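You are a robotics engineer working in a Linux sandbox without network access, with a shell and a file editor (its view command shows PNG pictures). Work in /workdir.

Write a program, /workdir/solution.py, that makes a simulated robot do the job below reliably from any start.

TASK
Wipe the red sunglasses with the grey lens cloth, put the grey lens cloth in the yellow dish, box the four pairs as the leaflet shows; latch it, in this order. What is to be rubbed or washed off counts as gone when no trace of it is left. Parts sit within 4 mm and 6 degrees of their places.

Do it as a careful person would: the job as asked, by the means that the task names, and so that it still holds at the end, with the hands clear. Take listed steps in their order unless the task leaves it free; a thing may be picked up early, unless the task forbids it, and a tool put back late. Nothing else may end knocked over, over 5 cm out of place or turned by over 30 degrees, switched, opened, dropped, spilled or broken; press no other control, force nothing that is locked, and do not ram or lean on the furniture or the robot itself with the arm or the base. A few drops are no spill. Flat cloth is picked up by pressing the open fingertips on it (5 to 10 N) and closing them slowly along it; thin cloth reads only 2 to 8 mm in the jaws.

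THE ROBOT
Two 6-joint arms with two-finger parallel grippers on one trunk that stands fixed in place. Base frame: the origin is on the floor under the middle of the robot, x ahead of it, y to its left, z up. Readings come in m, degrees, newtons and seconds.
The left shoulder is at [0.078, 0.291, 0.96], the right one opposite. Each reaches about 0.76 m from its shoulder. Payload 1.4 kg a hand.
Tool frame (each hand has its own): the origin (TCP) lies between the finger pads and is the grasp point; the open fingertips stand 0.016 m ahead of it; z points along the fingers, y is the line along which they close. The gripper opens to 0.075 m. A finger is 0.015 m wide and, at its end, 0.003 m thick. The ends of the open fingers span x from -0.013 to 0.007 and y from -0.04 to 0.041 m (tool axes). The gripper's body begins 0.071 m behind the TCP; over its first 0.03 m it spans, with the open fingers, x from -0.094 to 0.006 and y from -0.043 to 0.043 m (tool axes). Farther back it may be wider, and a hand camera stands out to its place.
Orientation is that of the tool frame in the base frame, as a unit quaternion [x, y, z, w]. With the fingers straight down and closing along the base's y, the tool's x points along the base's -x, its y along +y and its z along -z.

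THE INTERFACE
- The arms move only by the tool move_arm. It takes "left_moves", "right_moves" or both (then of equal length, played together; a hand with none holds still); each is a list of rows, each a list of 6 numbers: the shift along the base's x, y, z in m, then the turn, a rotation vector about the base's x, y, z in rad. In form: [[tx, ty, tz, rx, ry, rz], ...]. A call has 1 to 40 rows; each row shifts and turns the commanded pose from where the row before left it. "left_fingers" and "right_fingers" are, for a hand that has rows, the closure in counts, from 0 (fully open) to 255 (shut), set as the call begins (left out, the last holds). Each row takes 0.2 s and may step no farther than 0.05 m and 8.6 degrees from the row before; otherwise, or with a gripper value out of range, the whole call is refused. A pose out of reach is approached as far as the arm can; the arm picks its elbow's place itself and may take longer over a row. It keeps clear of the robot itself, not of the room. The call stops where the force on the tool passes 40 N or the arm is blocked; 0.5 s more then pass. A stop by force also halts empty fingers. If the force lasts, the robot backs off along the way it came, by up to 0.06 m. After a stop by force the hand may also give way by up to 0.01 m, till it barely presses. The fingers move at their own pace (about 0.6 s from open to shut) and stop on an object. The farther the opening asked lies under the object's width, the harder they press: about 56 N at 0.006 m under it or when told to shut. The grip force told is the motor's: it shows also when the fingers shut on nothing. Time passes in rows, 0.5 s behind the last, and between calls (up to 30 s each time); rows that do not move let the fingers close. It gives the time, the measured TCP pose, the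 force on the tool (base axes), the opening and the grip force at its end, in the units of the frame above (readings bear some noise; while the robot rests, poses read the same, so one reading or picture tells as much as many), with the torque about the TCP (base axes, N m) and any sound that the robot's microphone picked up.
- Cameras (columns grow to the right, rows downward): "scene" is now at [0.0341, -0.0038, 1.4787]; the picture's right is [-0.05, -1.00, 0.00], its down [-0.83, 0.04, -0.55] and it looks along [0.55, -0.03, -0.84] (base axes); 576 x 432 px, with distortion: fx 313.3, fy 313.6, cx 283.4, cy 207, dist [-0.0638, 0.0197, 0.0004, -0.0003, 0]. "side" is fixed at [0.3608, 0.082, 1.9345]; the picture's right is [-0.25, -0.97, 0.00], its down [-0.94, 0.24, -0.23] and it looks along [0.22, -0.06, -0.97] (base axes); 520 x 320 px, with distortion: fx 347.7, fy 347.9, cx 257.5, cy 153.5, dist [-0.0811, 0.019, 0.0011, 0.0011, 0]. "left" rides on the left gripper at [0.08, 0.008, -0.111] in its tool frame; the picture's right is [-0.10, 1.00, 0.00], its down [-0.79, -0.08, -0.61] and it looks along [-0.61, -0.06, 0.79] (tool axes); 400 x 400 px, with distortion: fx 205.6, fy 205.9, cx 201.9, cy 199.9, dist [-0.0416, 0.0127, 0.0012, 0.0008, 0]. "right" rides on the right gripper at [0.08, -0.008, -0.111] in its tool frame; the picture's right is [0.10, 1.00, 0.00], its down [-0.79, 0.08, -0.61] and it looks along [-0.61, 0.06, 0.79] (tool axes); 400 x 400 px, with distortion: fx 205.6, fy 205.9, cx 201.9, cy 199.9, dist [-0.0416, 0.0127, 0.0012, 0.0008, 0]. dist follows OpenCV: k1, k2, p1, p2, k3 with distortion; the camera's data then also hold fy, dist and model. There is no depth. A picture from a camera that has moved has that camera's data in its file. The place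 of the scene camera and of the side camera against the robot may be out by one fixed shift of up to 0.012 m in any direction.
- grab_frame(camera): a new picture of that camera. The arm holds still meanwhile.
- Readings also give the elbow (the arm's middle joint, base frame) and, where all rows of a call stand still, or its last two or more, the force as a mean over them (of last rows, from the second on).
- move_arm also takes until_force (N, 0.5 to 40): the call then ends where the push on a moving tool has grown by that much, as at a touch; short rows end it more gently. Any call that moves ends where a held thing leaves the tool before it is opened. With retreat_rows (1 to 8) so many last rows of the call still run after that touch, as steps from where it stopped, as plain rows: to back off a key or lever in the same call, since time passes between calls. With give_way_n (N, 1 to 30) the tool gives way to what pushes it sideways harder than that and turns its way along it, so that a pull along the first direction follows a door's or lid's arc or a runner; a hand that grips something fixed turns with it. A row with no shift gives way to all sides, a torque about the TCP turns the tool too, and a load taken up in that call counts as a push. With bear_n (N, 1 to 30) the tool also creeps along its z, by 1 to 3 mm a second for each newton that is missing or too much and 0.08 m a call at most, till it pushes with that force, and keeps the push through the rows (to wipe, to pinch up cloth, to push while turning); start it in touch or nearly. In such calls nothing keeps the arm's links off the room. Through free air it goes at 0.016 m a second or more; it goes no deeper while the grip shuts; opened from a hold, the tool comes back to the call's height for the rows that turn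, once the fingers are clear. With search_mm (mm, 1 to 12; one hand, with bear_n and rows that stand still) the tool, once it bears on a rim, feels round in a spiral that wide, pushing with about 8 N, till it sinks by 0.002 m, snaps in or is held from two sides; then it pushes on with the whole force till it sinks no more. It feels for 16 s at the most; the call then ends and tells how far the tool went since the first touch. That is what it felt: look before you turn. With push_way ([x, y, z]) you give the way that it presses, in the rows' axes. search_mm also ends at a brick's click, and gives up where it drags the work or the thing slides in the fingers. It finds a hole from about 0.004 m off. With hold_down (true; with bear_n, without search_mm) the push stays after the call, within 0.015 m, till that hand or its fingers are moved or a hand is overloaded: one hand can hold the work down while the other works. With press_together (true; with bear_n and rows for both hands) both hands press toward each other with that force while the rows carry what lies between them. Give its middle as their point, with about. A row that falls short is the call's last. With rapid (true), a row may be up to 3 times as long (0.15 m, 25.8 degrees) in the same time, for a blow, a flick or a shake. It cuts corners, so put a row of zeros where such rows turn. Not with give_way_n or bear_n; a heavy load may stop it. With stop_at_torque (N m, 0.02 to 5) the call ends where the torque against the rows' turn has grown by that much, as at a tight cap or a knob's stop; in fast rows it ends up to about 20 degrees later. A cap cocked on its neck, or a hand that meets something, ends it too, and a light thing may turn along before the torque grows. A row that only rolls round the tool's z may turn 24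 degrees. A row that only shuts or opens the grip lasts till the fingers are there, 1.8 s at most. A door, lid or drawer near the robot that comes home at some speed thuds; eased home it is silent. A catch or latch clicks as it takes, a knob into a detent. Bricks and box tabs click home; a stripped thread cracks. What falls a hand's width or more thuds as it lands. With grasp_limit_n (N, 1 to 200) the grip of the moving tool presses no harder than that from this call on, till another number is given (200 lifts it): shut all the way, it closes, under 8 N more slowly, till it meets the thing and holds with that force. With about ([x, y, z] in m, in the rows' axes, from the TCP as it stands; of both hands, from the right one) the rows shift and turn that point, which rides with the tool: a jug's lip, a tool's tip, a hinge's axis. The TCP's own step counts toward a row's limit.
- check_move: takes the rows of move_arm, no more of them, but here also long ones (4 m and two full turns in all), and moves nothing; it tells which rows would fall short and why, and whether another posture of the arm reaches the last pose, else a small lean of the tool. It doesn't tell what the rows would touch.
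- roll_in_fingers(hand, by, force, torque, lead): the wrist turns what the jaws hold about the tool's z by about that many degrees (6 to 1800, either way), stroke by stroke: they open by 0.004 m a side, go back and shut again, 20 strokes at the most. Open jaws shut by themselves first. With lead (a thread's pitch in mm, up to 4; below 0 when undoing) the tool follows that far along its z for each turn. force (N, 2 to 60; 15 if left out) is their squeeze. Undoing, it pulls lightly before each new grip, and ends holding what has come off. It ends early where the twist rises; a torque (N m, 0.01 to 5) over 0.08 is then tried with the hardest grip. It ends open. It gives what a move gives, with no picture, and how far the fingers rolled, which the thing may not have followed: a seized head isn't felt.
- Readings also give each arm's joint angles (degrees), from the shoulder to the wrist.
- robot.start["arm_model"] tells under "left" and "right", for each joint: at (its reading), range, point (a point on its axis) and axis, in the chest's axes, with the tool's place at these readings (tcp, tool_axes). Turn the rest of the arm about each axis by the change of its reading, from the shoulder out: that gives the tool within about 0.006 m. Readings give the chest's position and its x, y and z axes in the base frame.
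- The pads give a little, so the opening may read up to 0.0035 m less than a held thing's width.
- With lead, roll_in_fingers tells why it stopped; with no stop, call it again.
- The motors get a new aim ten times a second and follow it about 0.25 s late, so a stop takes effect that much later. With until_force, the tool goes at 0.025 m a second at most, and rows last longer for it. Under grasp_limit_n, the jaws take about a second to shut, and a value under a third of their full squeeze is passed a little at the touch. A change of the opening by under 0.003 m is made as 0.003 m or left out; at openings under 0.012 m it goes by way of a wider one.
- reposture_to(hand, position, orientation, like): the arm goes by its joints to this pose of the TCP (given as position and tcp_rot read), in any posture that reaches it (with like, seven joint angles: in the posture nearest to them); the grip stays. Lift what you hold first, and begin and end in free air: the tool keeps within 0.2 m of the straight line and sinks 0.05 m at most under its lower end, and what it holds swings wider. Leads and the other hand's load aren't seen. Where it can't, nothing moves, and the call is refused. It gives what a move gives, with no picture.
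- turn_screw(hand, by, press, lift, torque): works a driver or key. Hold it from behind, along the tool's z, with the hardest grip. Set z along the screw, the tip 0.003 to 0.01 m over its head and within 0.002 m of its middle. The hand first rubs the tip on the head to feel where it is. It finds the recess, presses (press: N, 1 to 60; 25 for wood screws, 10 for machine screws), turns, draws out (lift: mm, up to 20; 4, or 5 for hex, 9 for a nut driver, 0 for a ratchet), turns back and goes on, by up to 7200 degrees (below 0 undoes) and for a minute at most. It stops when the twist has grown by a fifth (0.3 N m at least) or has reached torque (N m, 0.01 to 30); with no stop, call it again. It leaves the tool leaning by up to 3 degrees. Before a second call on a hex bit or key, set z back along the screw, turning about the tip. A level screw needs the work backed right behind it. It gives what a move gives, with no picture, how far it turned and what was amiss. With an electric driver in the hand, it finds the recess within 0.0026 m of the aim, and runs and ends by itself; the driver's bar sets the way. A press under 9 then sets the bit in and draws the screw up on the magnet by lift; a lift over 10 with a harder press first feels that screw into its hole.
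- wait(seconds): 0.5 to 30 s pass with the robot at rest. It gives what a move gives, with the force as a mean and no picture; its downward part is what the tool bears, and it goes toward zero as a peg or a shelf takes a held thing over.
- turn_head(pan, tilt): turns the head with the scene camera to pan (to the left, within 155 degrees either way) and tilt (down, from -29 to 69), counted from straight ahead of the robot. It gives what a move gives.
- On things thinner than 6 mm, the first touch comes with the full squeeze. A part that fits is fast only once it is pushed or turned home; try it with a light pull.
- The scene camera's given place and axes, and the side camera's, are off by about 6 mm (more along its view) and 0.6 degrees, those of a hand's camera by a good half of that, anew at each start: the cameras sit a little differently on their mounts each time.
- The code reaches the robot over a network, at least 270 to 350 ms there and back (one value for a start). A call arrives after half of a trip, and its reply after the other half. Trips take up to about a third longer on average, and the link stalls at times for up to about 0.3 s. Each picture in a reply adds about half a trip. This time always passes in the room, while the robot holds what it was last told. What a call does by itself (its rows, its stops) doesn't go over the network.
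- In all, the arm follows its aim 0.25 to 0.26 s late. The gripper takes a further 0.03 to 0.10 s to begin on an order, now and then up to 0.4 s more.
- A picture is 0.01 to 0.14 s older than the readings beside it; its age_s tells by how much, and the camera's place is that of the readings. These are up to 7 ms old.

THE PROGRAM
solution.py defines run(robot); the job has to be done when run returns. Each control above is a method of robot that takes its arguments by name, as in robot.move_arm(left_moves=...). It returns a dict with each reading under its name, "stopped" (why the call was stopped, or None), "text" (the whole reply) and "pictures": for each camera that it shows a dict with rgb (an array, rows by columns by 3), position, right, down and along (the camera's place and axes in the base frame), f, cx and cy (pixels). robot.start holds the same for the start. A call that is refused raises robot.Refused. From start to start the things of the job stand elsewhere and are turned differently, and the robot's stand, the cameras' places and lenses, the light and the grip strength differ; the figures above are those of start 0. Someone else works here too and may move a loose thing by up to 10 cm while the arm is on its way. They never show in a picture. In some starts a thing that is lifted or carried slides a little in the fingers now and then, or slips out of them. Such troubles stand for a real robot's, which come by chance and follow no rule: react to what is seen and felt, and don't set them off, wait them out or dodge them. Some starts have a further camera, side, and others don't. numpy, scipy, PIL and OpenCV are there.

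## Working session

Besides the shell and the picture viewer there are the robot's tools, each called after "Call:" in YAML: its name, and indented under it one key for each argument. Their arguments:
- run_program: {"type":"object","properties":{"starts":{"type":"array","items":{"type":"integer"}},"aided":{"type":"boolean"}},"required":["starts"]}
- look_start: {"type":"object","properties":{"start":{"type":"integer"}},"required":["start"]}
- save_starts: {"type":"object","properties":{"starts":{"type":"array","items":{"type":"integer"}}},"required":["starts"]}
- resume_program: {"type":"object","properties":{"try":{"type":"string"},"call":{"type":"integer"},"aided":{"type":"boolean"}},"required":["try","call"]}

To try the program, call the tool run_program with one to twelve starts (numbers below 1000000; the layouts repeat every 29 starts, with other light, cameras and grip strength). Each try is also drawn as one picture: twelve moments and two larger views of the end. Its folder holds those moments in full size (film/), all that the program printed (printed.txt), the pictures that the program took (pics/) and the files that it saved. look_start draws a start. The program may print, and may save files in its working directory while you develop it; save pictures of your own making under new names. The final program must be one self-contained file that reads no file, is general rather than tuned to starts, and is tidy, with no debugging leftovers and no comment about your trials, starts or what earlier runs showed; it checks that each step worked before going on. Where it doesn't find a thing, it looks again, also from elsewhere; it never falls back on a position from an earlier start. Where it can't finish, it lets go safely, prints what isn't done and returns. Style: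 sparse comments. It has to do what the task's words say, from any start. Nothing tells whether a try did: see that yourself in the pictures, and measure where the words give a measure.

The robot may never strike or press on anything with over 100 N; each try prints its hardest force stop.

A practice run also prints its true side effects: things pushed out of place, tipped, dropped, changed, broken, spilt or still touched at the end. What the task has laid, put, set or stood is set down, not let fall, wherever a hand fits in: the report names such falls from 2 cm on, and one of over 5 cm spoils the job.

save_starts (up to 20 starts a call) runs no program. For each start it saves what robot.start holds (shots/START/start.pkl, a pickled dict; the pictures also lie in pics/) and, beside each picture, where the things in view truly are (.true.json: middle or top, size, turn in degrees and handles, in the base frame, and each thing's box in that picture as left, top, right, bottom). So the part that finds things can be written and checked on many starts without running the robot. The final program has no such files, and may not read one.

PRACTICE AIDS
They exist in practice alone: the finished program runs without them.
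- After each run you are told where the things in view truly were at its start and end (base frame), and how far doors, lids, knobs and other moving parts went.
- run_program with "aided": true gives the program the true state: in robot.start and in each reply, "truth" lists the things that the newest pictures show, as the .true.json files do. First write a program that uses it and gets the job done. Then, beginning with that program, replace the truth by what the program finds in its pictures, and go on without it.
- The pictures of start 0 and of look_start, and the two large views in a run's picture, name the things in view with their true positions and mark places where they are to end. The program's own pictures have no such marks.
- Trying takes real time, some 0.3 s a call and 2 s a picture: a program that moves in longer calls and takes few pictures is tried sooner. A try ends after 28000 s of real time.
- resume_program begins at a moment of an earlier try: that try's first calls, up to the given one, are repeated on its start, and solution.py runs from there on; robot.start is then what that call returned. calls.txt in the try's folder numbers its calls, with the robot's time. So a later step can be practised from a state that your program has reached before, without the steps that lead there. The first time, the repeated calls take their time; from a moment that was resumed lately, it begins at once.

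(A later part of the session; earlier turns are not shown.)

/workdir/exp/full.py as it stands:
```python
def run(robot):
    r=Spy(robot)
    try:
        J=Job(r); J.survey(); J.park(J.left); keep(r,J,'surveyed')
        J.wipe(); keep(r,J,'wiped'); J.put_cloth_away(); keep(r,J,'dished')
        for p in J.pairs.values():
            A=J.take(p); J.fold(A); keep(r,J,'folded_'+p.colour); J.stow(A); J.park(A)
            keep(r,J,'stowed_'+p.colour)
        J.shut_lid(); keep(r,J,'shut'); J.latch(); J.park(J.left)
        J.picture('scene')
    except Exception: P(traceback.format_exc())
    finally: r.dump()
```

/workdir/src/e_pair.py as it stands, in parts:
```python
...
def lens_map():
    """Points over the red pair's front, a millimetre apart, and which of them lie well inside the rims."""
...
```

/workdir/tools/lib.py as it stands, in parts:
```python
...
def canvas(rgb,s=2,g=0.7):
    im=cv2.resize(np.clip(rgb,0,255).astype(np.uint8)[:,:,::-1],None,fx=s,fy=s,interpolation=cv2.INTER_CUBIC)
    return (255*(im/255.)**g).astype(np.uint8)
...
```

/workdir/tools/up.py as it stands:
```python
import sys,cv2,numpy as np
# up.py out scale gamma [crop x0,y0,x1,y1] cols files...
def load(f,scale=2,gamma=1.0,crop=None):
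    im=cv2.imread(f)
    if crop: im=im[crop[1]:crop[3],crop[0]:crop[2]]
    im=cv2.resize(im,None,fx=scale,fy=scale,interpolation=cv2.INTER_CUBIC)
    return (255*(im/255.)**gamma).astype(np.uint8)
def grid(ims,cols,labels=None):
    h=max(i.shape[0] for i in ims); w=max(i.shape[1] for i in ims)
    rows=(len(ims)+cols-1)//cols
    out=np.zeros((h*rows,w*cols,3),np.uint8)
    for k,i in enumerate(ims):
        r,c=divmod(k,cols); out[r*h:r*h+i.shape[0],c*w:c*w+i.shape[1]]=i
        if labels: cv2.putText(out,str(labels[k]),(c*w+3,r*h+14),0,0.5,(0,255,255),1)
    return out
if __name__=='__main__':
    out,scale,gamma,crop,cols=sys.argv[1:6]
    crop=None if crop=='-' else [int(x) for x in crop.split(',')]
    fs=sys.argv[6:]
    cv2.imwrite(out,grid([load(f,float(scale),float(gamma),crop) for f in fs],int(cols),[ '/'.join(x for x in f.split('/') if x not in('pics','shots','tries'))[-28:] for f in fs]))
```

```bash
cd /workdir && sed -n '/folded_green/,/stowed_orange/p' runs/036_start10/out.txt | grep -vE "inspect|^     \[" | cut -c1-190
```

```text
== state folded_green call 142
tilt 15
144 scene 189/0.75 box 146/210 surprise [0.5 0.8 0.1] [ 0.1 -0.2  0.2] box [ 0.44   -0.0966  0.7583  0.0032]
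144 held 58/0.67 green rel box [ -18.2 -169.    92. ] [1.2 0.1 0.3] folds [83. 88.] | TRUE(0) [ -19. -170.  113.] yaw 1.0 tilt 1 folds [83.5, 88.5]
   in hand change [-0.1  1.1  0.7] mm [-0.9  0.  -0.1] deg
146 scene 126/0.60 box 114/184 surprise [-0.9  1.7  0.4] [ 0.  -0.   0.1] box [ 0.4398 -0.0966  0.7585  0.0025]
150 scene 123/0.62 box 114/178 surprise [-1.1  1.2 -0.6] [-0.1  0.1  0.1] box [ 0.4397 -0.0966  0.7586  0.0023]
above [-0.7 -0.2 -0.5] mm [-0.1  0.1 -0.1] deg
down [ 0.1 -0.2  2.6] mm [ 0.1  0.1 -0. ] deg TRUE(0) [60.  1. 30.] yaw 0.0 tilt 15 folds [83.5, 88.5]
159 scene 51/0.26 box 30/169 surprise [-0.2 -0.3  0.7] [-0. -0.  0.] box [ 0.4397 -0.0966  0.7586  0.0023]
159 stowed 107/0.67 green rel box [75.1 -0.4  6.3] [ 0.2  0.3 -5.8] folds [83. 85.] | TRUE(0) [66. -6. 29.] yaw -6.0 tilt 0 folds [83.5, 88.5]
== state stowed_green call 160
162 scene 41/0.76 box 3/7 surprise [ 0.2  1.2 -1. ] [0.1 0.2 0.1] box [ 0.4398 -0.0968  0.7583  0.0011]
162 near 116/0.94 orange rel box [-63.9 363.6   0.1] [-0.   0.  -0.1] folds [-1. -0.] | TRUE(0) [-74. 356.  22.] yaw 0.0 tilt 0 folds [0.0, 0.0]
grasp err [-0.9  0.   0.3] mm [0.1 0.1 0.3] deg
width 0.003
167 scene 75/0.58 box 35/87 surprise [ 0.4 -0.5 -1.1] [-0.3 -0.1 -0. ] box [ 0.4394 -0.0966  0.758   0.003 ]
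167 held 66/0.69 orange rel box [-63.2 364.4  57.6] [-0.1 -3.2  1.1] folds [ 0. -0.] | TRUE(0) [-75. 356.  81.] yaw 0.0 tilt 2 folds [0.0, 0.0]
   in hand change [ 1.5 -2.   1.7] mm [-0.4  3.7 -1.3] deg
pushed [0.9 0.2 1.8] mm [ 0.3 -0.4  0. ] deg [ 2.6 -0.1  2.7] [-0.2  0.8  1.3]
pushed [-2.1  0.5  1.7] mm [ 0.4 -0.1  0.5] deg [-0.3  0.9  2.3] [0.5 0.3 1.2]
== state folded_orange call 179
tilt 0
181 scene 105/0.43 box 62/202 surprise [ 0.2 -0.3  0.4] [-0.1 -0.1 -0. ] box [ 0.4394 -0.0966  0.758   0.003 ]
181 held 60/0.68 orange rel box [-22.9 172.8  86.1] [0.4 0.6 0.2] folds [84. 89.] | TRUE(0) [-33. 165. 111.] yaw -1.0 tilt 1 folds [83.4, 88.5]
   in hand change [ 0.1 -0.4  0.5] mm [0.  0.  0.2] deg
183 scene 12/0.05 box 12/210 surprise [-0.3 -0.2  0.3] [-0. -0. -0.] box [ 0.4394 -0.0966  0.758   0.003 ]
188 scene 14/0.06 box 14/196 surprise [ 0.  -0.2  1. ] [-0.1 -0.1 -0. ] box [ 0.4394 -0.0966  0.758   0.003 ]
above [ 8.7 -2.7  1.8] mm [-1.4 -1.8  0.4] deg
down [ 9.1 -3.7  5. ] mm [-1.2 -1.7  0.3] deg TRUE(0) [  2. -13.  36.] yaw -1.0 tilt 2 folds [83.3, 88.5]
200 scene 40/0.18 box 9/186 surprise [ 0.2  0.2 -0.1] [-0.1 -0.   0.1] box [ 0.4394 -0.0966  0.758   0.003 ]
200 stowed 36/0.24 orange rel box [24.2 -2.4  6. ] [-0.1 -2.4  0.4] folds [84. 88.] | TRUE(0) [  1. -13.  29.] yaw 9.0 tilt 17 folds [81.0, 88.1]
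== state stowed_orange call 201
```

```bash
cd /workdir && cat > tools/layers.py <<'E'
from lib import *
pts,inside=lens_map(); rows=[]
for run in sys.argv[1:]:
    fs=sorted(glob.glob(f'runs/{run}/layers*.pkl'),key=lambda f:int(f.split('layers')[1][:-4])); row=[]
    for f in (fs[0],fs[-1]):
        L=np.array(pickle.load(open(f,'rb'))); m=L.min(0); g=m[...,1]
        rim=np.percentile(np.median(L,0)[...,0]-np.median(L,0)[...,1],95)
        print(f,'rim %.0f'%rim,[np.percentile(g[inside&(pts[...,1]*s>0)],[20,50,90,97,99.5]).round() for s in(-1,1)])
        im=canvas((m*2*np.where(inside,1,.6)[...,None])[::-1],4,.7); row.append(im)
    rows.append(np.concatenate(row,1))
cv2.imwrite('/tmp/b.png',np.concatenate(rows,0))
E
python3 tools/layers.py 036_start3 036_start10 036_start12; python3 tools/up.py /tmp/a.png 2 1 280,200,480,400 4 runs/036_start3/f*clasp.jpg
```

```text
runs/036_start3/layers60.pkl rim 80 [array([ 4.,  9., 32., 39., 46.]), array([ 2.,  5., 30., 39., 45.])]
runs/036_start3/layers98.pkl rim 78 [array([ 4.,  7., 14., 25., 28.]), array([ 2.,  3.,  8., 19., 26.])]
runs/036_start10/layers60.pkl rim 62 [array([ 5.,  9., 29., 36., 44.]), array([ 3.,  5., 27., 34., 40.])]
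runs/036_start10/layers98.pkl rim 59 [array([ 4.,  6., 10., 22., 24.]), array([ 2.,  3.,  7., 16., 22.])]
runs/036_start12/layers61.pkl rim 70 [array([ 4.,  9., 30., 37., 42.]), array([ 3.,  6., 27., 34., 39.])]
runs/036_start12/layers99.pkl rim 71 [array([ 4.,  8., 15., 27., 29.]), array([ 3.,  5., 10., 20., 25.])]
```

View /tmp/b.png

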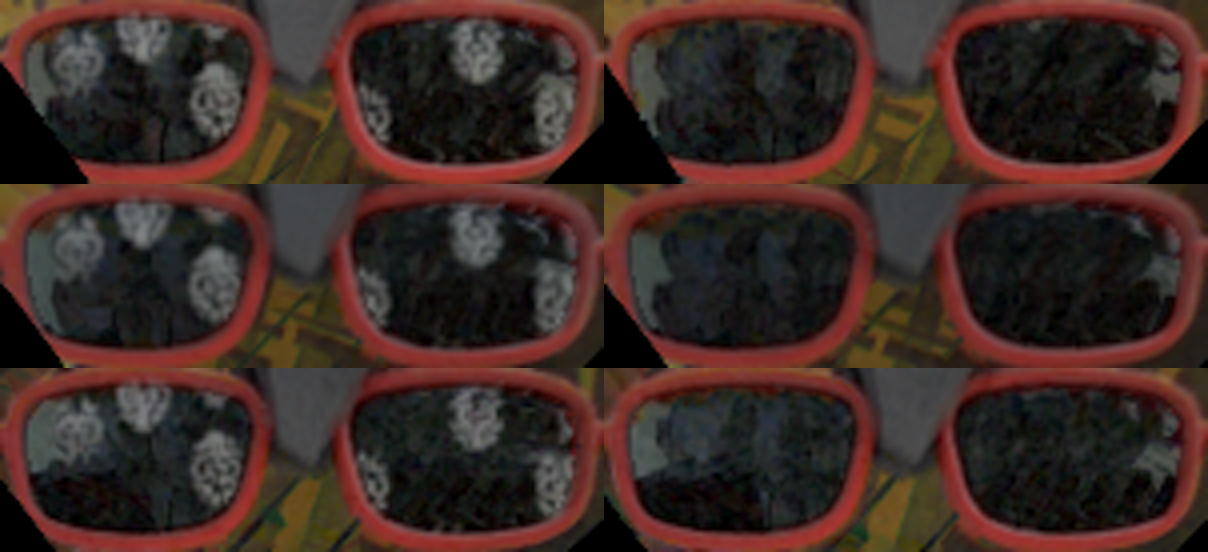

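View /tmp/a.png

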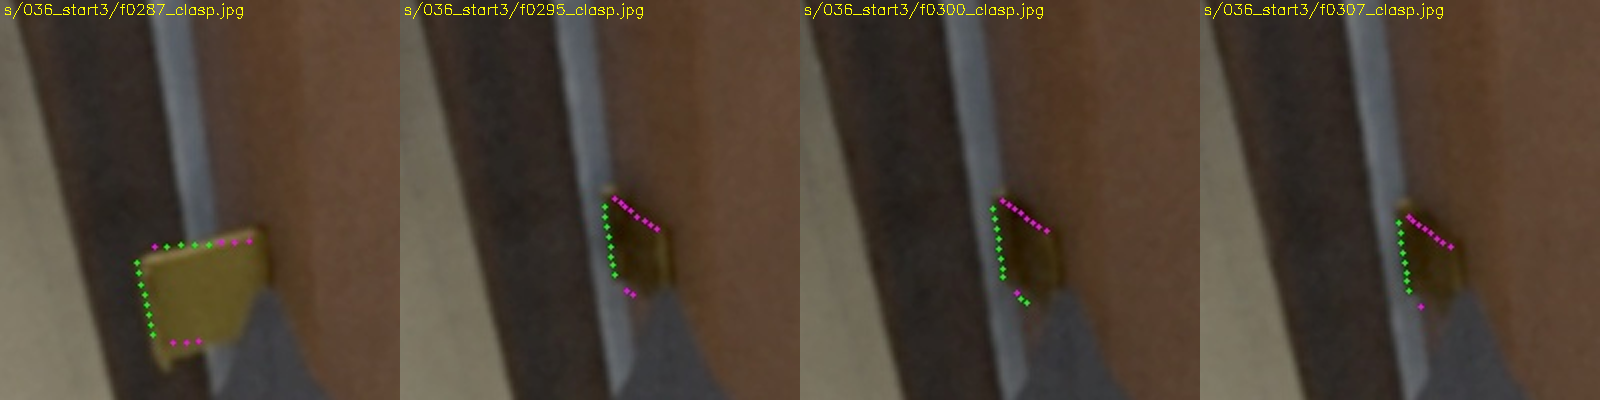

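```bash
cd /workdir && cat b.sh && wc -l src/*.py exp/full.py && cat src/a_arm.py
```

```text
#!/bin/sh
cd /workdir; cat src/?_*.py src/dev.py exp/$1.py > solution.py; python3 -c "import ast;ast.parse(open('solution.py').read())"
  235 src/a_arm.py
  138 src/b_view.py
   89 src/c_models.py
  114 src/d_scene.py
   63 src/dev.py
  165 src/e_pair.py
  341 src/f_job.py
   12 exp/full.py
 1157 total
import cv2
import numpy as np
from scipy import ndimage
from scipy.optimize import least_squares
from scipy.spatial.transform import Rotation

UP = np.array([0.0, 0.0, 1.0])
JOINTS = [0, 1, 3, 4, 5, 6]
OPEN = 0.075
WRIST = np.array([-0.0445, 0.0, -0.168])
STIFFNESS = np.array([80.0, 80.0, 80.0, 10.0, 10.0, 10.0])


class Failed(Exception):
    pass


def rot(v):
    return cv2.Rodrigues(np.asarray(v, float))[0]


def rotvec(R):
    return Rotation.from_matrix(R[:3, :3]).as_rotvec()


def pose(p=(0, 0, 0), R=None):
    T = np.eye(4)
    T[:3, 3] = p
    if R is not None:
        T[:3, :3] = R[:3, :3]
    return T


def shift(x=0.0, y=0.0, z=0.0):
    return pose((x, y, z))


def turn(axis, degrees):
    return pose(R=rot(np.eye(3)["xyz".index(axis)] * np.radians(degrees)))


def inv(T):
    return pose(-T[:3, :3].T @ T[:3, 3], T[:3, :3].T)


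def apply(T, points):
    return np.asarray(points, float) @ T[:3, :3].T + T[:3, 3]


def hand(p, yaw=0.0, pitch=0.0, spin=0.0):
    """Fingers down, leaned by pitch toward the heading yaw, then spun about their own axis."""
    return pose(p) @ turn("z", yaw) @ turn("y", -pitch) @ turn("z", spin) @ turn("y", 180)


def blend(A, B, s):
    return pose(A[:3, 3] + s * (B[:3, 3] - A[:3, 3]), rot(s * rotvec(B[:3, :3] @ A[:3, :3].T)) @ A[:3, :3])


def gap(A, B):
    """Shift and rotation vector that lead from pose A to pose B."""
    return np.r_[B[:3, 3] - A[:3, 3], rotvec(B[:3, :3] @ A[:3, :3].T)]


def norm(v):
    return float(np.linalg.norm(v))


def displaced(T, error):
    return pose(T[:3, 3] + error[:3], rot(error[3:6]) @ T[:3, :3])


class Arm:
    """One arm, commanded through its joints so that their friction can be led."""

    def __init__(self, robot, side):
        self.robot, self.side, self.sign = robot, side, 1 if side == "left" else -1
        self.other, self.mount, self.held = None, None, None
        model = robot.start["arm_model"][side]
        chest = pose(robot.start["chest position"], np.array(robot.start["chest axes"]).T)
        self.points = apply(chest, model["point"])[JOINTS]
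        axes = (np.array(model["axis"]) @ chest[:3, :3].T)[JOINTS]
        self.axes = axes / np.linalg.norm(axes, axis=1)[:, None]
        self.zero = np.radians(model["at"])[JOINTS]
        self.limits = np.radians(model["range"])[JOINTS]
        self.limits[2, 0] = np.radians(18)
        self.tool = chest @ pose(model["tcp"], Rotation.from_matrix(np.array(model["tool_axes"]).T).as_matrix())
        self.band = np.radians([[-0.35, -1.5, -1.5, -1.4, -1.0, -0.8], [0.4, 1.1, 0.8, 1.4, 1.0, 0.8]])
        self.way = np.zeros(6)
        self.read(robot.start)
        self.command, self.q_command = self.reading, self.ik(self.reading, self.q)[0]
        self.flaw = np.zeros(self.flaws(self.q).shape[1])

    def chain(self, q):
        T, points, axes = np.eye(4), [], []
        for p, a, angle in zip(self.points, self.axes, q - self.zero):
            points.append(apply(T, p))
            axes.append(T[:3, :3] @ a)
            R = rot(a * angle)
            T = T @ pose(p - R @ p, R)
        return T @ self.tool, np.array(points), np.array(axes)

    def fk(self, q):
        return self.chain(q)[0]

    def jacobian(self, q):
        T, points, axes = self.chain(q)
        return T, np.r_[np.cross(axes, T[:3, 3] - points).T, axes.T]

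    def ik(self, goal, q, margin=0.0):
        weight = np.array([1, 1, 1, 0.1, 0.1, 0.1])
        for _ in range(50):
            T, J = self.jacobian(q)
            e, J = gap(T, goal) * weight, J * weight[:, None]
            if norm(e) < 2e-5:
                break
            step = np.linalg.solve(J.T @ J + 1e-5 * np.eye(6), J.T @ e)
            q = np.clip(q + step * min(1, 0.3 / np.abs(step).max()), self.limits[:, 0] + margin, self.limits[:, 1] - margin)
        return q, norm(e)

    def flaws(self, q):
        """How each unknown error of the arm, of unit spread, moves the true tool off the read one."""
        T, J = self.jacobian(q)
        columns = [J * [0.015, 0.015, 0.02, 0.035, 0.035, 0.035], J * 0.006 * np.sin(2 * q), J * 0.006 * np.cos(2 * q)]
        for frame, length, angle in ((pose(self.points[0]), 0.006, 0.02), (T, 0.002, 0.008)):
            axes = frame[:3, :3]
            columns += [length * np.r_[axes, np.zeros((3, 3))], angle * np.r_[np.cross(axes.T, T[:3, 3] - frame[:3, 3]).T, axes]]
        return np.concatenate(columns, axis=1)

    @property
    def tcp(self):
        return displaced(self.reading, self.flaws(self.q) @ self.flaw)

    def solve(self, goal, q):
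        """Joint readings at which the true tool is at the goal."""
        for _ in range(2):
            q, miss = self.ik(displaced(goal, -self.flaws(q) @ self.flaw), q, 0.05)
        return q, miss

    def bulge(self, q):
        """Rim of the wrist motor's housing, in the tool frame."""
        T, points, _ = self.chain(q)
        out = unit(apply(inv(T), points[4]) - WRIST)
        angle = np.linspace(0, 2 * np.pi, 20)[:, None]
        return WRIST + 0.093 * out + 0.032 * (np.cos(angle) * UP + np.sin(angle) * np.cross(out, UP))

    def read(self, reply):
        side = self.side
        self.reading = pose(reply[side + "_position"], Rotation.from_quat(reply[side + "_tcp_rot"]).as_matrix())
        self.force = np.array(reply[side + "_contact_force"])
        self.width = reply[side + "_grip_width"]
        q = np.radians(reply[side + "_joint angles"])[JOINTS]
        T, J = self.jacobian(q)
        weight = np.array([8, 8, 8, 0.6, 0.6, 0.6])
        J = J * weight[:, None]
        self.q = q + np.linalg.solve(J.T @ J + np.eye(6), J.T @ (gap(T, self.reading) * weight))

    def send(self, commands, hold=0, width=None, **options):
        rows = []
        for q in commands:
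            goal = self.fk(q)
            step = gap(self.command, goal)
            n = int(max(norm(step[:3]) / 0.048, norm(step[3:]) / 0.145)) + 1
            rows += [(step / n).tolist()] * n
            self.command, self.q_command = goal, q
        rows += [[0.0] * 6] * hold
        if width is not None:
            options[self.side + "_fingers"] = int(round(255 * (1 - width / OPEN)))
        for i in range(0, len(rows), 40):
            reply = self.robot.move_arm(**{self.side + "_moves": rows[i:i + 40]}, **options)
            self.read(reply)
            self.other.read(reply)
            if reply["stopped"] or "out of reach" in reply["text"]:
                for arm in (self, self.other) if reply["stopped"] else (self,):
                    arm.command, arm.q_command, arm.way = arm.reading, arm.q, np.zeros(6)
                raise Failed(reply["stopped"] or "the %s arm fell short" % self.side)

    def drag(self, q):
        """Friction of each joint as a share of its band; the shoulder's grows with the reach."""
        _, points, axes = self.chain(q)
        lever = abs(np.cross(axes[1], points[2:].mean(0) - points[1])[2])
        return np.array([1, 0.19 + 3.1 * lever, 1, 1, 1, 1])

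    def follow(self, path, hold=3, learn=True, **options):
        commands, last = [], self.q
        lead, run = self.q_command - self.q, np.zeros(6)
        for q in path:
            moving = np.abs(q - last) > np.radians(0.08)
            way = np.where(moving, np.sign(q - last), self.way)
            turned = way != self.way
            run = np.where(turned, 0, run) + np.abs(q - last) * moving
            edge = np.where(way > 0, self.band[1], self.band[0]) * self.drag(q)
            lead = np.where(turned | (run > np.radians(2)), 0.95 * edge, lead)
            self.way, last = way, np.where(moving, q, last)
            commands.append(np.clip(last + lead, self.limits[:, 0] + 0.02, self.limits[:, 1] - 0.02))
        self.send(commands, hold, **options)
        if learn:
            for j in np.flatnonzero(run > np.radians(1)):
                k = int(self.way[j] > 0)
                lag = self.way[j] * np.clip(self.way[j] * (self.q_command[j] - self.q[j]), 0.002, 0.05)
                self.band[k, j] += 0.35 * (lag / self.drag(self.q)[j] - self.band[k, j])

    def plan(self, goals, speed):
        path, start, q = [], self.tcp, self.q
        for goal in goals:
            step = gap(start, goal)
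            n = int(max(norm(step[:3]), 0.22 * norm(step[3:])) / (0.2 * speed)) + 1
            for s in np.arange(1, n + 1) / n:
                q, miss = self.solve(blend(start, goal, s), q)
                path.append(q)
            start = goal
            if miss > 0.003:
                raise Failed("the %s hand can't reach %s" % (self.side, goal[:3, 3].round(2)))
        return path

    def go(self, *goals, within=None, speed=0.15, **options):
        self.follow(self.plan(goals, speed), **options)
        for _ in range(5 if within else 0):
            e = gap(self.tcp, goals[-1])
            if norm(e[:3]) < within and norm(e[3:]) < 12 * within:
                break
            self.follow(self.plan(goals[-1:], speed), hold=2)

    def grip(self, width, hold=3, **options):
        self.send([], hold, width, **options)

    def load(self, force):
        """Joint lead that makes the tool push with this force."""
        return self.jacobian(self.q)[1][:3].T @ np.asarray(force, float) / STIFFNESS

    def push(self, force, rows=4, hold=2, **options):
        lead = self.load(force)
        way = np.clip(lead / 0.01, -1, 1)
        goal = self.q + lead + np.abs(way) * np.where(way > 0, self.band[1], self.band[0]) * self.drag(self.q)
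        self.way = np.zeros(6)
        self.send(np.linspace(self.q_command, goal, rows + 1)[1:], hold, **options)
```

```bash
cd /workdir && cat src/b_view.py src/c_models.py
```

```text
class View:
    """A picture with its lens; poses passed in are those of a thing in the camera's frame."""

    def __init__(self, picture):
        axes = np.array([picture["right"], picture["down"], picture["along"]]).T
        self.pose = pose(picture["position"], Rotation.from_matrix(axes).as_matrix())
        self.focal = np.array([picture["f"], picture.get("fy", picture["f"])])
        self.centre = np.array([picture["cx"], picture["cy"]])
        self.dist = np.array(picture.get("dist", np.zeros(5)), float)
        self.rgb = cv2.GaussianBlur(np.asarray(picture["rgb"], np.float32), (0, 0), 0.6)
        self.free = np.ones(self.rgb.shape[:2], np.float32)

    def project(self, points):
        depth = np.maximum(points[..., 2], 0.01)
        x, y = np.clip(points[..., 0] / depth, -2, 2), np.clip(points[..., 1] / depth, -2, 2)
        k1, k2, p1, p2, k3 = self.dist
        r = x * x + y * y
        s = 1 + r * (k1 + r * (k2 + r * k3))
        bent = np.stack([x * s + 2 * p1 * x * y + p2 * (r + 2 * x * x), y * s + p1 * (r + 2 * y * y) + 2 * p2 * x * y], -1)
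        return bent * self.focal + self.centre

    def rays(self, pixels):
        flat = ((np.asarray(pixels, float) - self.centre) / self.focal).reshape(-1, 1, 2)
        flat = cv2.undistortPoints(flat, np.eye(3), self.dist)[:, 0]
        return np.c_[flat, np.ones(len(flat))]

    def on_plane(self, pixels, height):
        rays = self.rays(pixels) @ self.pose[:3, :3].T
        return self.pose[:3, 3] + rays * (height - self.pose[2, 3]) / rays[:, 2:]


def sample(image, pixels):
    flat = np.asarray(pixels, np.float32).reshape(-1, pixels.shape[-2], 2)
    values = cv2.remap(image, flat[..., 0], flat[..., 1], cv2.INTER_LINEAR)
    return values.reshape(pixels.shape[:-1] + image.shape[2:])


def unit(v):
    return v / (np.linalg.norm(v, axis=-1, keepdims=True) + 1e-12)


def nudge(v):
    return pose(v[:3], rot(v[3:6]))


def flat(v):
    return shift(*v[:3]) @ pose(R=rot(UP * v[3]))


def strip(a, b, inward, tone, count):
    """Rows of point, direction, inward direction and colour weights along a straight edge."""
    a, b = np.array(a, float), np.array(b, float)
    s = (np.arange(count)[:, None] + 0.8) / (count + 0.6)
    return np.c_[a + s * (b - a), np.tile(np.r_[unit(b - a), inward, tone], (count, 1))]


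def moved(T, edges):
    return np.c_[apply(T, edges[:, :3]), edges[:, 3:6] @ T[:3, :3].T, edges[:, 6:9] @ T[:3, :3].T, edges[:, 9:]]


def in_sight(points, eye, blocks):
    way = eye - points
    t = (blocks.reshape(1, -1, 2, 3) - (points + 0.0005 * unit(way))[:, None, None]) / (way[:, None, None] + 1e-12)
    enter, leave = t.min(2).max(-1), t.max(2).min(-1)
    return ~((enter < leave) & (leave > 0) & (enter < 1)).any(1)


def find_edges(view, edges, reach, masked=True):
    """Searches across each edge for the step up into its colour."""
    at = view.project(edges[:, :3])
    along = unit(view.project(edges[:, :3] + 0.001 * edges[:, 3:6]) - at)
    normal = np.c_[-along[:, 1], along[:, 0]]
    normal *= np.sign(((view.project(edges[:, :3] + 0.001 * edges[:, 6:9]) - at) * normal).sum(1))[:, None]
    offsets = np.arange(-reach - 1.5, reach + 1.6, 0.5)
    pixels = at[:, None] + offsets[:, None] * normal[:, None]
    level = (sample(view.rgb, pixels) * edges[:, None, 9:12]).sum(-1)
    free = sample(view.free if masked else np.ones_like(view.free), pixels) > 0.99
    step, offsets = (level[:, 4:] - level[:, :-4]) * (free[:, 4:] & free[:, :-4]), offsets[2:-2]
    peaks = step[:, 1:-1] * ((step[:, 1:-1] >= step[:, :-2]) & (step[:, 1:-1] >= step[:, 2:]))
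    k = 1 + (peaks * (1 - 0.4 * (offsets[1:-1] / reach) ** 2)).argmax(1)
    a, b, c = (step[np.arange(len(k)), k + i] for i in (-1, 0, 1))
    offset = offsets[k] + 0.25 * (a - c) / np.minimum(a - 2 * b + c, -1e-6)
    shown = free[:, free.shape[1] // 2] & (edges[:, 2] > 0.02)
    found = shown & (b > 5) & (b >= np.maximum(a, c)) & (np.minimum(a, c) > 0)
    return shown, found, at + offset[:, None] * normal, normal


class Fit:
    """Robust fit of the numbers that place a model's edges, under a Gaussian prior."""

    def __init__(self, view, model, mean, cov, reaches, start=None, visible=None, masked=True):
        x, info = np.array(mean if start is None else start, float), np.linalg.inv(cov)
        for reach in reaches:
            edges = model(x)
            shown, found, target, normal = find_edges(view, edges, reach, masked)
            if visible:
                shown &= visible(x)
            found &= shown

            def misfit(x):
                return ((view.project(model(x)[found, :3]) - target[found]) * normal[found]).sum(1)

            r = misfit(x)
            J = np.array([(misfit(x + 1e-5 * e) - r) / 1e-5 for e in np.eye(len(x))]).T
            step = np.zeros(len(x))
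            for scale in np.geomspace(reach / 2, reach / 4, 6):
                weighted = J.T / (1 + ((r + J @ step) / scale) ** 2) ** 2
                step = -np.linalg.solve(weighted @ J + info, weighted @ r + info @ (x - mean))
            x = x + step
        self.x, self.cov, self.shown = x, np.linalg.inv(weighted @ J + info), shown
        self.good = found.copy()
        self.good[found] = np.abs(r + J @ step) < 1
        self.count, self.share = self.good.sum(), self.good.sum() / max(shown.sum(), 1)


def likeliest(view, model, mean, cov, shown):
    """A start for a fit: draws from the prior, bred toward the most contrast along the edges."""
    edges = model(mean)
    shown = shown & (sample(view.free, view.project(edges[:, :3])) > 0.5) & (edges[:, 2] > 0.02)
    if not shown.any():
        return mean
    edges, root = edges[shown], np.linalg.cholesky(cov)
    at = view.project(edges[:, :3])
    inward = unit(view.project(edges[:, :3] + 0.001 * edges[:, 6:9]) - at)
    J = np.array([(view.project(model(mean + 0.01 * e)[shown, :3]) - at) / 0.01 for e in root.T])
    random = np.random.default_rng(0)
    draws = np.r_[np.zeros((1, len(mean))), random.normal(size=(3000, len(mean)))]
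    for blur in (4, 3, 2, 1.5):
        image = cv2.GaussianBlur(view.rgb, (0, 0), blur)
        pixels = at + np.tensordot(draws, J, 1)
        step = ((sample(image, pixels + blur * inward) - sample(image, pixels - blur * inward)) * edges[:, 9:]).sum(-1)
        score = (np.clip(step / 20, -0.3, 1) * sample(view.free, pixels)).sum(1) - 0.1 * (draws ** 2).sum(1)
        best = draws[np.argsort(-score)[:40]]
        a, b, c = best[random.integers(40, size=(3, 800))]
        draws = np.r_[best, a + 0.5 * (b - c)]
    return mean + root @ best[0]


TONES = {"red": (1, -1, 0), "white": (1, 0.3, -0.3), "orange": (0.8, 0.2, -1), "green": (-1, 1.3, -0.3),
         "brown": (0.9, 0, -1), "pale": (0, 0, 1), "dark": (-0.25, -0.35, -0.4), "brass": (-0.6, 2.2, -1.6)}
HUES = {"red": (1.0, -0.05), "orange": (0.53, -0.85), "green": (-0.75, -0.66), "yellow": (0.08, -1.0)}
SLOTS = {"red": -0.069, "white": -0.023, "orange": 0.023, "green": 0.069}
BOX_X, BOX_Y, BOX_TOP, BOX_FLOOR, BOX_INSIDE = 0.0965, 0.088, 0.0308, 0.0056, 0.0822
LID_PIVOT, CLASP_PIVOT, SHUT_TOP = shift(0.098, 0, 0.032), shift(-0.0974, 0, 0.0402), 0.059
BOARD_X, BOARD_Y, BOARD_THICK = 0.1034, 0.45, 0.005
FINGER_BACK = np.array([[7.1, 2.2, 12.4], [7.9, 6.6, -15.3], [8.6, 13.9, -35.1], [8.2, 20.4, -49.6], [8.8, 21.4, -53.9]]) / 1000
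FINGER_FIN = np.array([[-2.7, 0, 15.7], [-15.9, 0, 1.9], [-26.5, 0, -14.9], [-41.1, 0, -37.7]]) / 1000
SHAPES = {
    "red": dict(rim=(41.3, 22.8, 30.7, 20.9, 3.3, -0.8, 2.9, 0.2), wrap=(-8.4, 0.6, 4.2, 0.5), gauge=(1.6, 0.4),
                bridge=(-8.5, 31.6, 34.2, 2.2), temple=(6.6, 76.8, 30.6, 98.0, -1.3, -2.6, 133.2, -5.4, -26.3)),
    "white": dict(rim=(41.4, 22.2, 30.2, 21.2, 3.4, -0.6, 3.2, 0.7), wrap=(-8.9, 2.8, 2.8, 0.5), gauge=(1.5, 0.6),
                  bridge=(-8.4, 32.0, 33.8, 2.4), temple=(6.6, 76.8, 30.6, 98.0, -1.3, -2.6, 133.2, -5.4, -26.3)),
    "orange": dict(rim=(35.4, 22.2, 25.6, 20.6, 2.4, -1.4, 3.5, 0.2), wrap=(-6.4, 2.8, 1.2, 0.4), gauge=(1.7, 0.4),
                   bridge=(-6.3, 32.3, 32.3, 2.0), temple=(4.6, 65.4, 30.9, 98.6, -1.1, -2.7, 129.8, -5.2, -25.5)),
    "green": dict(rim=(41.2, 22.1, 30.6, 20.2, 3.4, -2.3, 4.5, 1.0), wrap=(-8.7, 1.2, 3.8, 0.6), gauge=(1.5, 0.5),
                  bridge=(-8.0, 31.5, 40.4, 1.9), temple=(6.6, 76.8, 30.6, 98.0, -1.3, -2.6, 133.2, -5.4, -26.3)),
}


def finger_edges(width):
    edges = []
    for s in (-1, 1):
        back, fin = ((line + [0, width / 2, 0]) * [1, s, 1] for line in (FINGER_BACK, FINGER_FIN))
        edges += [strip(a, b, [0, -s, 0], TONES["dark"], n) for a, b, n in zip(back, back[1:], (10, 8, 8, 4))]
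        edges += [strip(a, b, [0, s, 0], TONES["dark"], n) for a, b, n in zip(fin, fin[1:], (4, 10, 8))]
        edges.append(strip(back[0] - [0, s * 0.0014, 0], back[0] - [0, s * 0.0008, 0], -UP, TONES["dark"], 3))
    return np.concatenate(edges)


def box_edges():
    X, Y, top, floor = BOX_X, BOX_Y, BOX_TOP, BOX_FLOOR
    brown, edges = TONES["brown"], []
    for s in (-1, 1):
        inside, outside = s * BOX_INSIDE, s * Y
        for colour, x in SLOTS.items():
            tone = TONES["pale" if colour == "white" else colour]
            edges += [strip([x + s * 0.016, -0.04, floor], [x + s * 0.016, 0.04, floor], [-s, 0, 0], tone, 10),
                      strip([x - 0.016, s * 0.04, floor], [x + 0.016, s * 0.04, floor], [0, -s, 0], tone, 5),
                      strip([x - 0.014, outside, top], [x + 0.014, outside, top], [0, -s, 0], tone, 5),
                      strip([x - 0.014, inside, 0.0096], [x + 0.014, inside, 0.0096], UP, tone, 3)]
            for end in (x - 0.014, x + 0.014):
                inward = [np.sign(x - end), 0, 0]
                edges += [strip([end, outside, top], [end, inside, top], inward, tone, 2),
                          strip([end, inside, 0.03], [end, inside, 0.014], inward, tone, 3)]
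        edges += [strip([s * 0.093, -0.08, top], [s * 0.093, 0.08, top], [s, 0, 0], brown, 12),
                  strip([-0.088, outside, 0.0005], [0.088, outside, 0.0005], UP, brown, 12)]
    edges.append(strip([-X, -0.08, 0.0007], [-X, 0.08, 0.0007], UP, brown, 16))
    return np.concatenate(edges)


def board_edges(eye):
    X, Y, pale = BOARD_X, BOARD_Y, TONES["pale"]
    low = -BOARD_THICK if eye[0] < -X else 0
    edges = [strip([-X, -Y, low], [-X, Y, low], [1, 0, 0], pale, 70)]
    for s in (-1, 1):
        edges += [strip([X, s * 0.1, 0], [X, s * Y, 0], [-1, 0, 0], pale, 25),
                  strip([-X, s * Y, 0], [X, s * Y, 0], [0, -s, 0], pale, 12)]
    return np.concatenate(edges)


def shut_edges(eye):
    """The outline of the shut box as seen from the eye."""
    half, middle, axes = np.array([BOX_X, BOX_Y, SHUT_TOP / 2]), UP * SHUT_TOP / 2, np.eye(3)
    facing = {(i, s): s * (eye - middle)[i] > half[i] for i in range(3) for s in (-1, 1)}
    edges = []
    for (i, s), seen in facing.items():
        for (j, t), also in facing.items():
            if i != j and seen and not also:
                centre, span = middle + half * (s * axes[i] + t * axes[j]), 0.9 * half * axes[3 - i - j]
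                edges.append(strip(centre - span, centre + span, -t * axes[j], TONES["brown"], int(200 * norm(span))))
    return np.concatenate(edges)


def clasp_edges(angle):
    brass = TONES["brass"]
    edges = [strip([-0.001, y, -0.002], [-0.001, y, -0.028], [0, -np.sign(y), 0], brass, 8) for y in (-0.0128, 0.0128)]
    edges.append(strip([-0.002, -0.012, -0.03], [-0.002, 0.012, -0.03], UP, brass, 8))
    return moved(CLASP_PIVOT @ turn("y", np.degrees(angle)), np.concatenate(edges))


BOX_EDGES = box_edges()
BOX_WALLS = np.array([[x - 0.002, -BOX_Y, 0, x + 0.002, BOX_Y, 0.0305] for x in (-0.0945, 0.0945)]
                     + [[-BOX_X, y - 0.002, 0, BOX_X, y + 0.002, 0.0305] for y in (-0.086, 0.086)]
                     + [[x - 0.001, -BOX_Y, 0, x + 0.001, BOX_Y, 0.029] for x in (-0.046, 0, 0.046)]
                     + [[0.1, -BOX_Y, 0.02, 0.13, BOX_Y, 0.2]])
```

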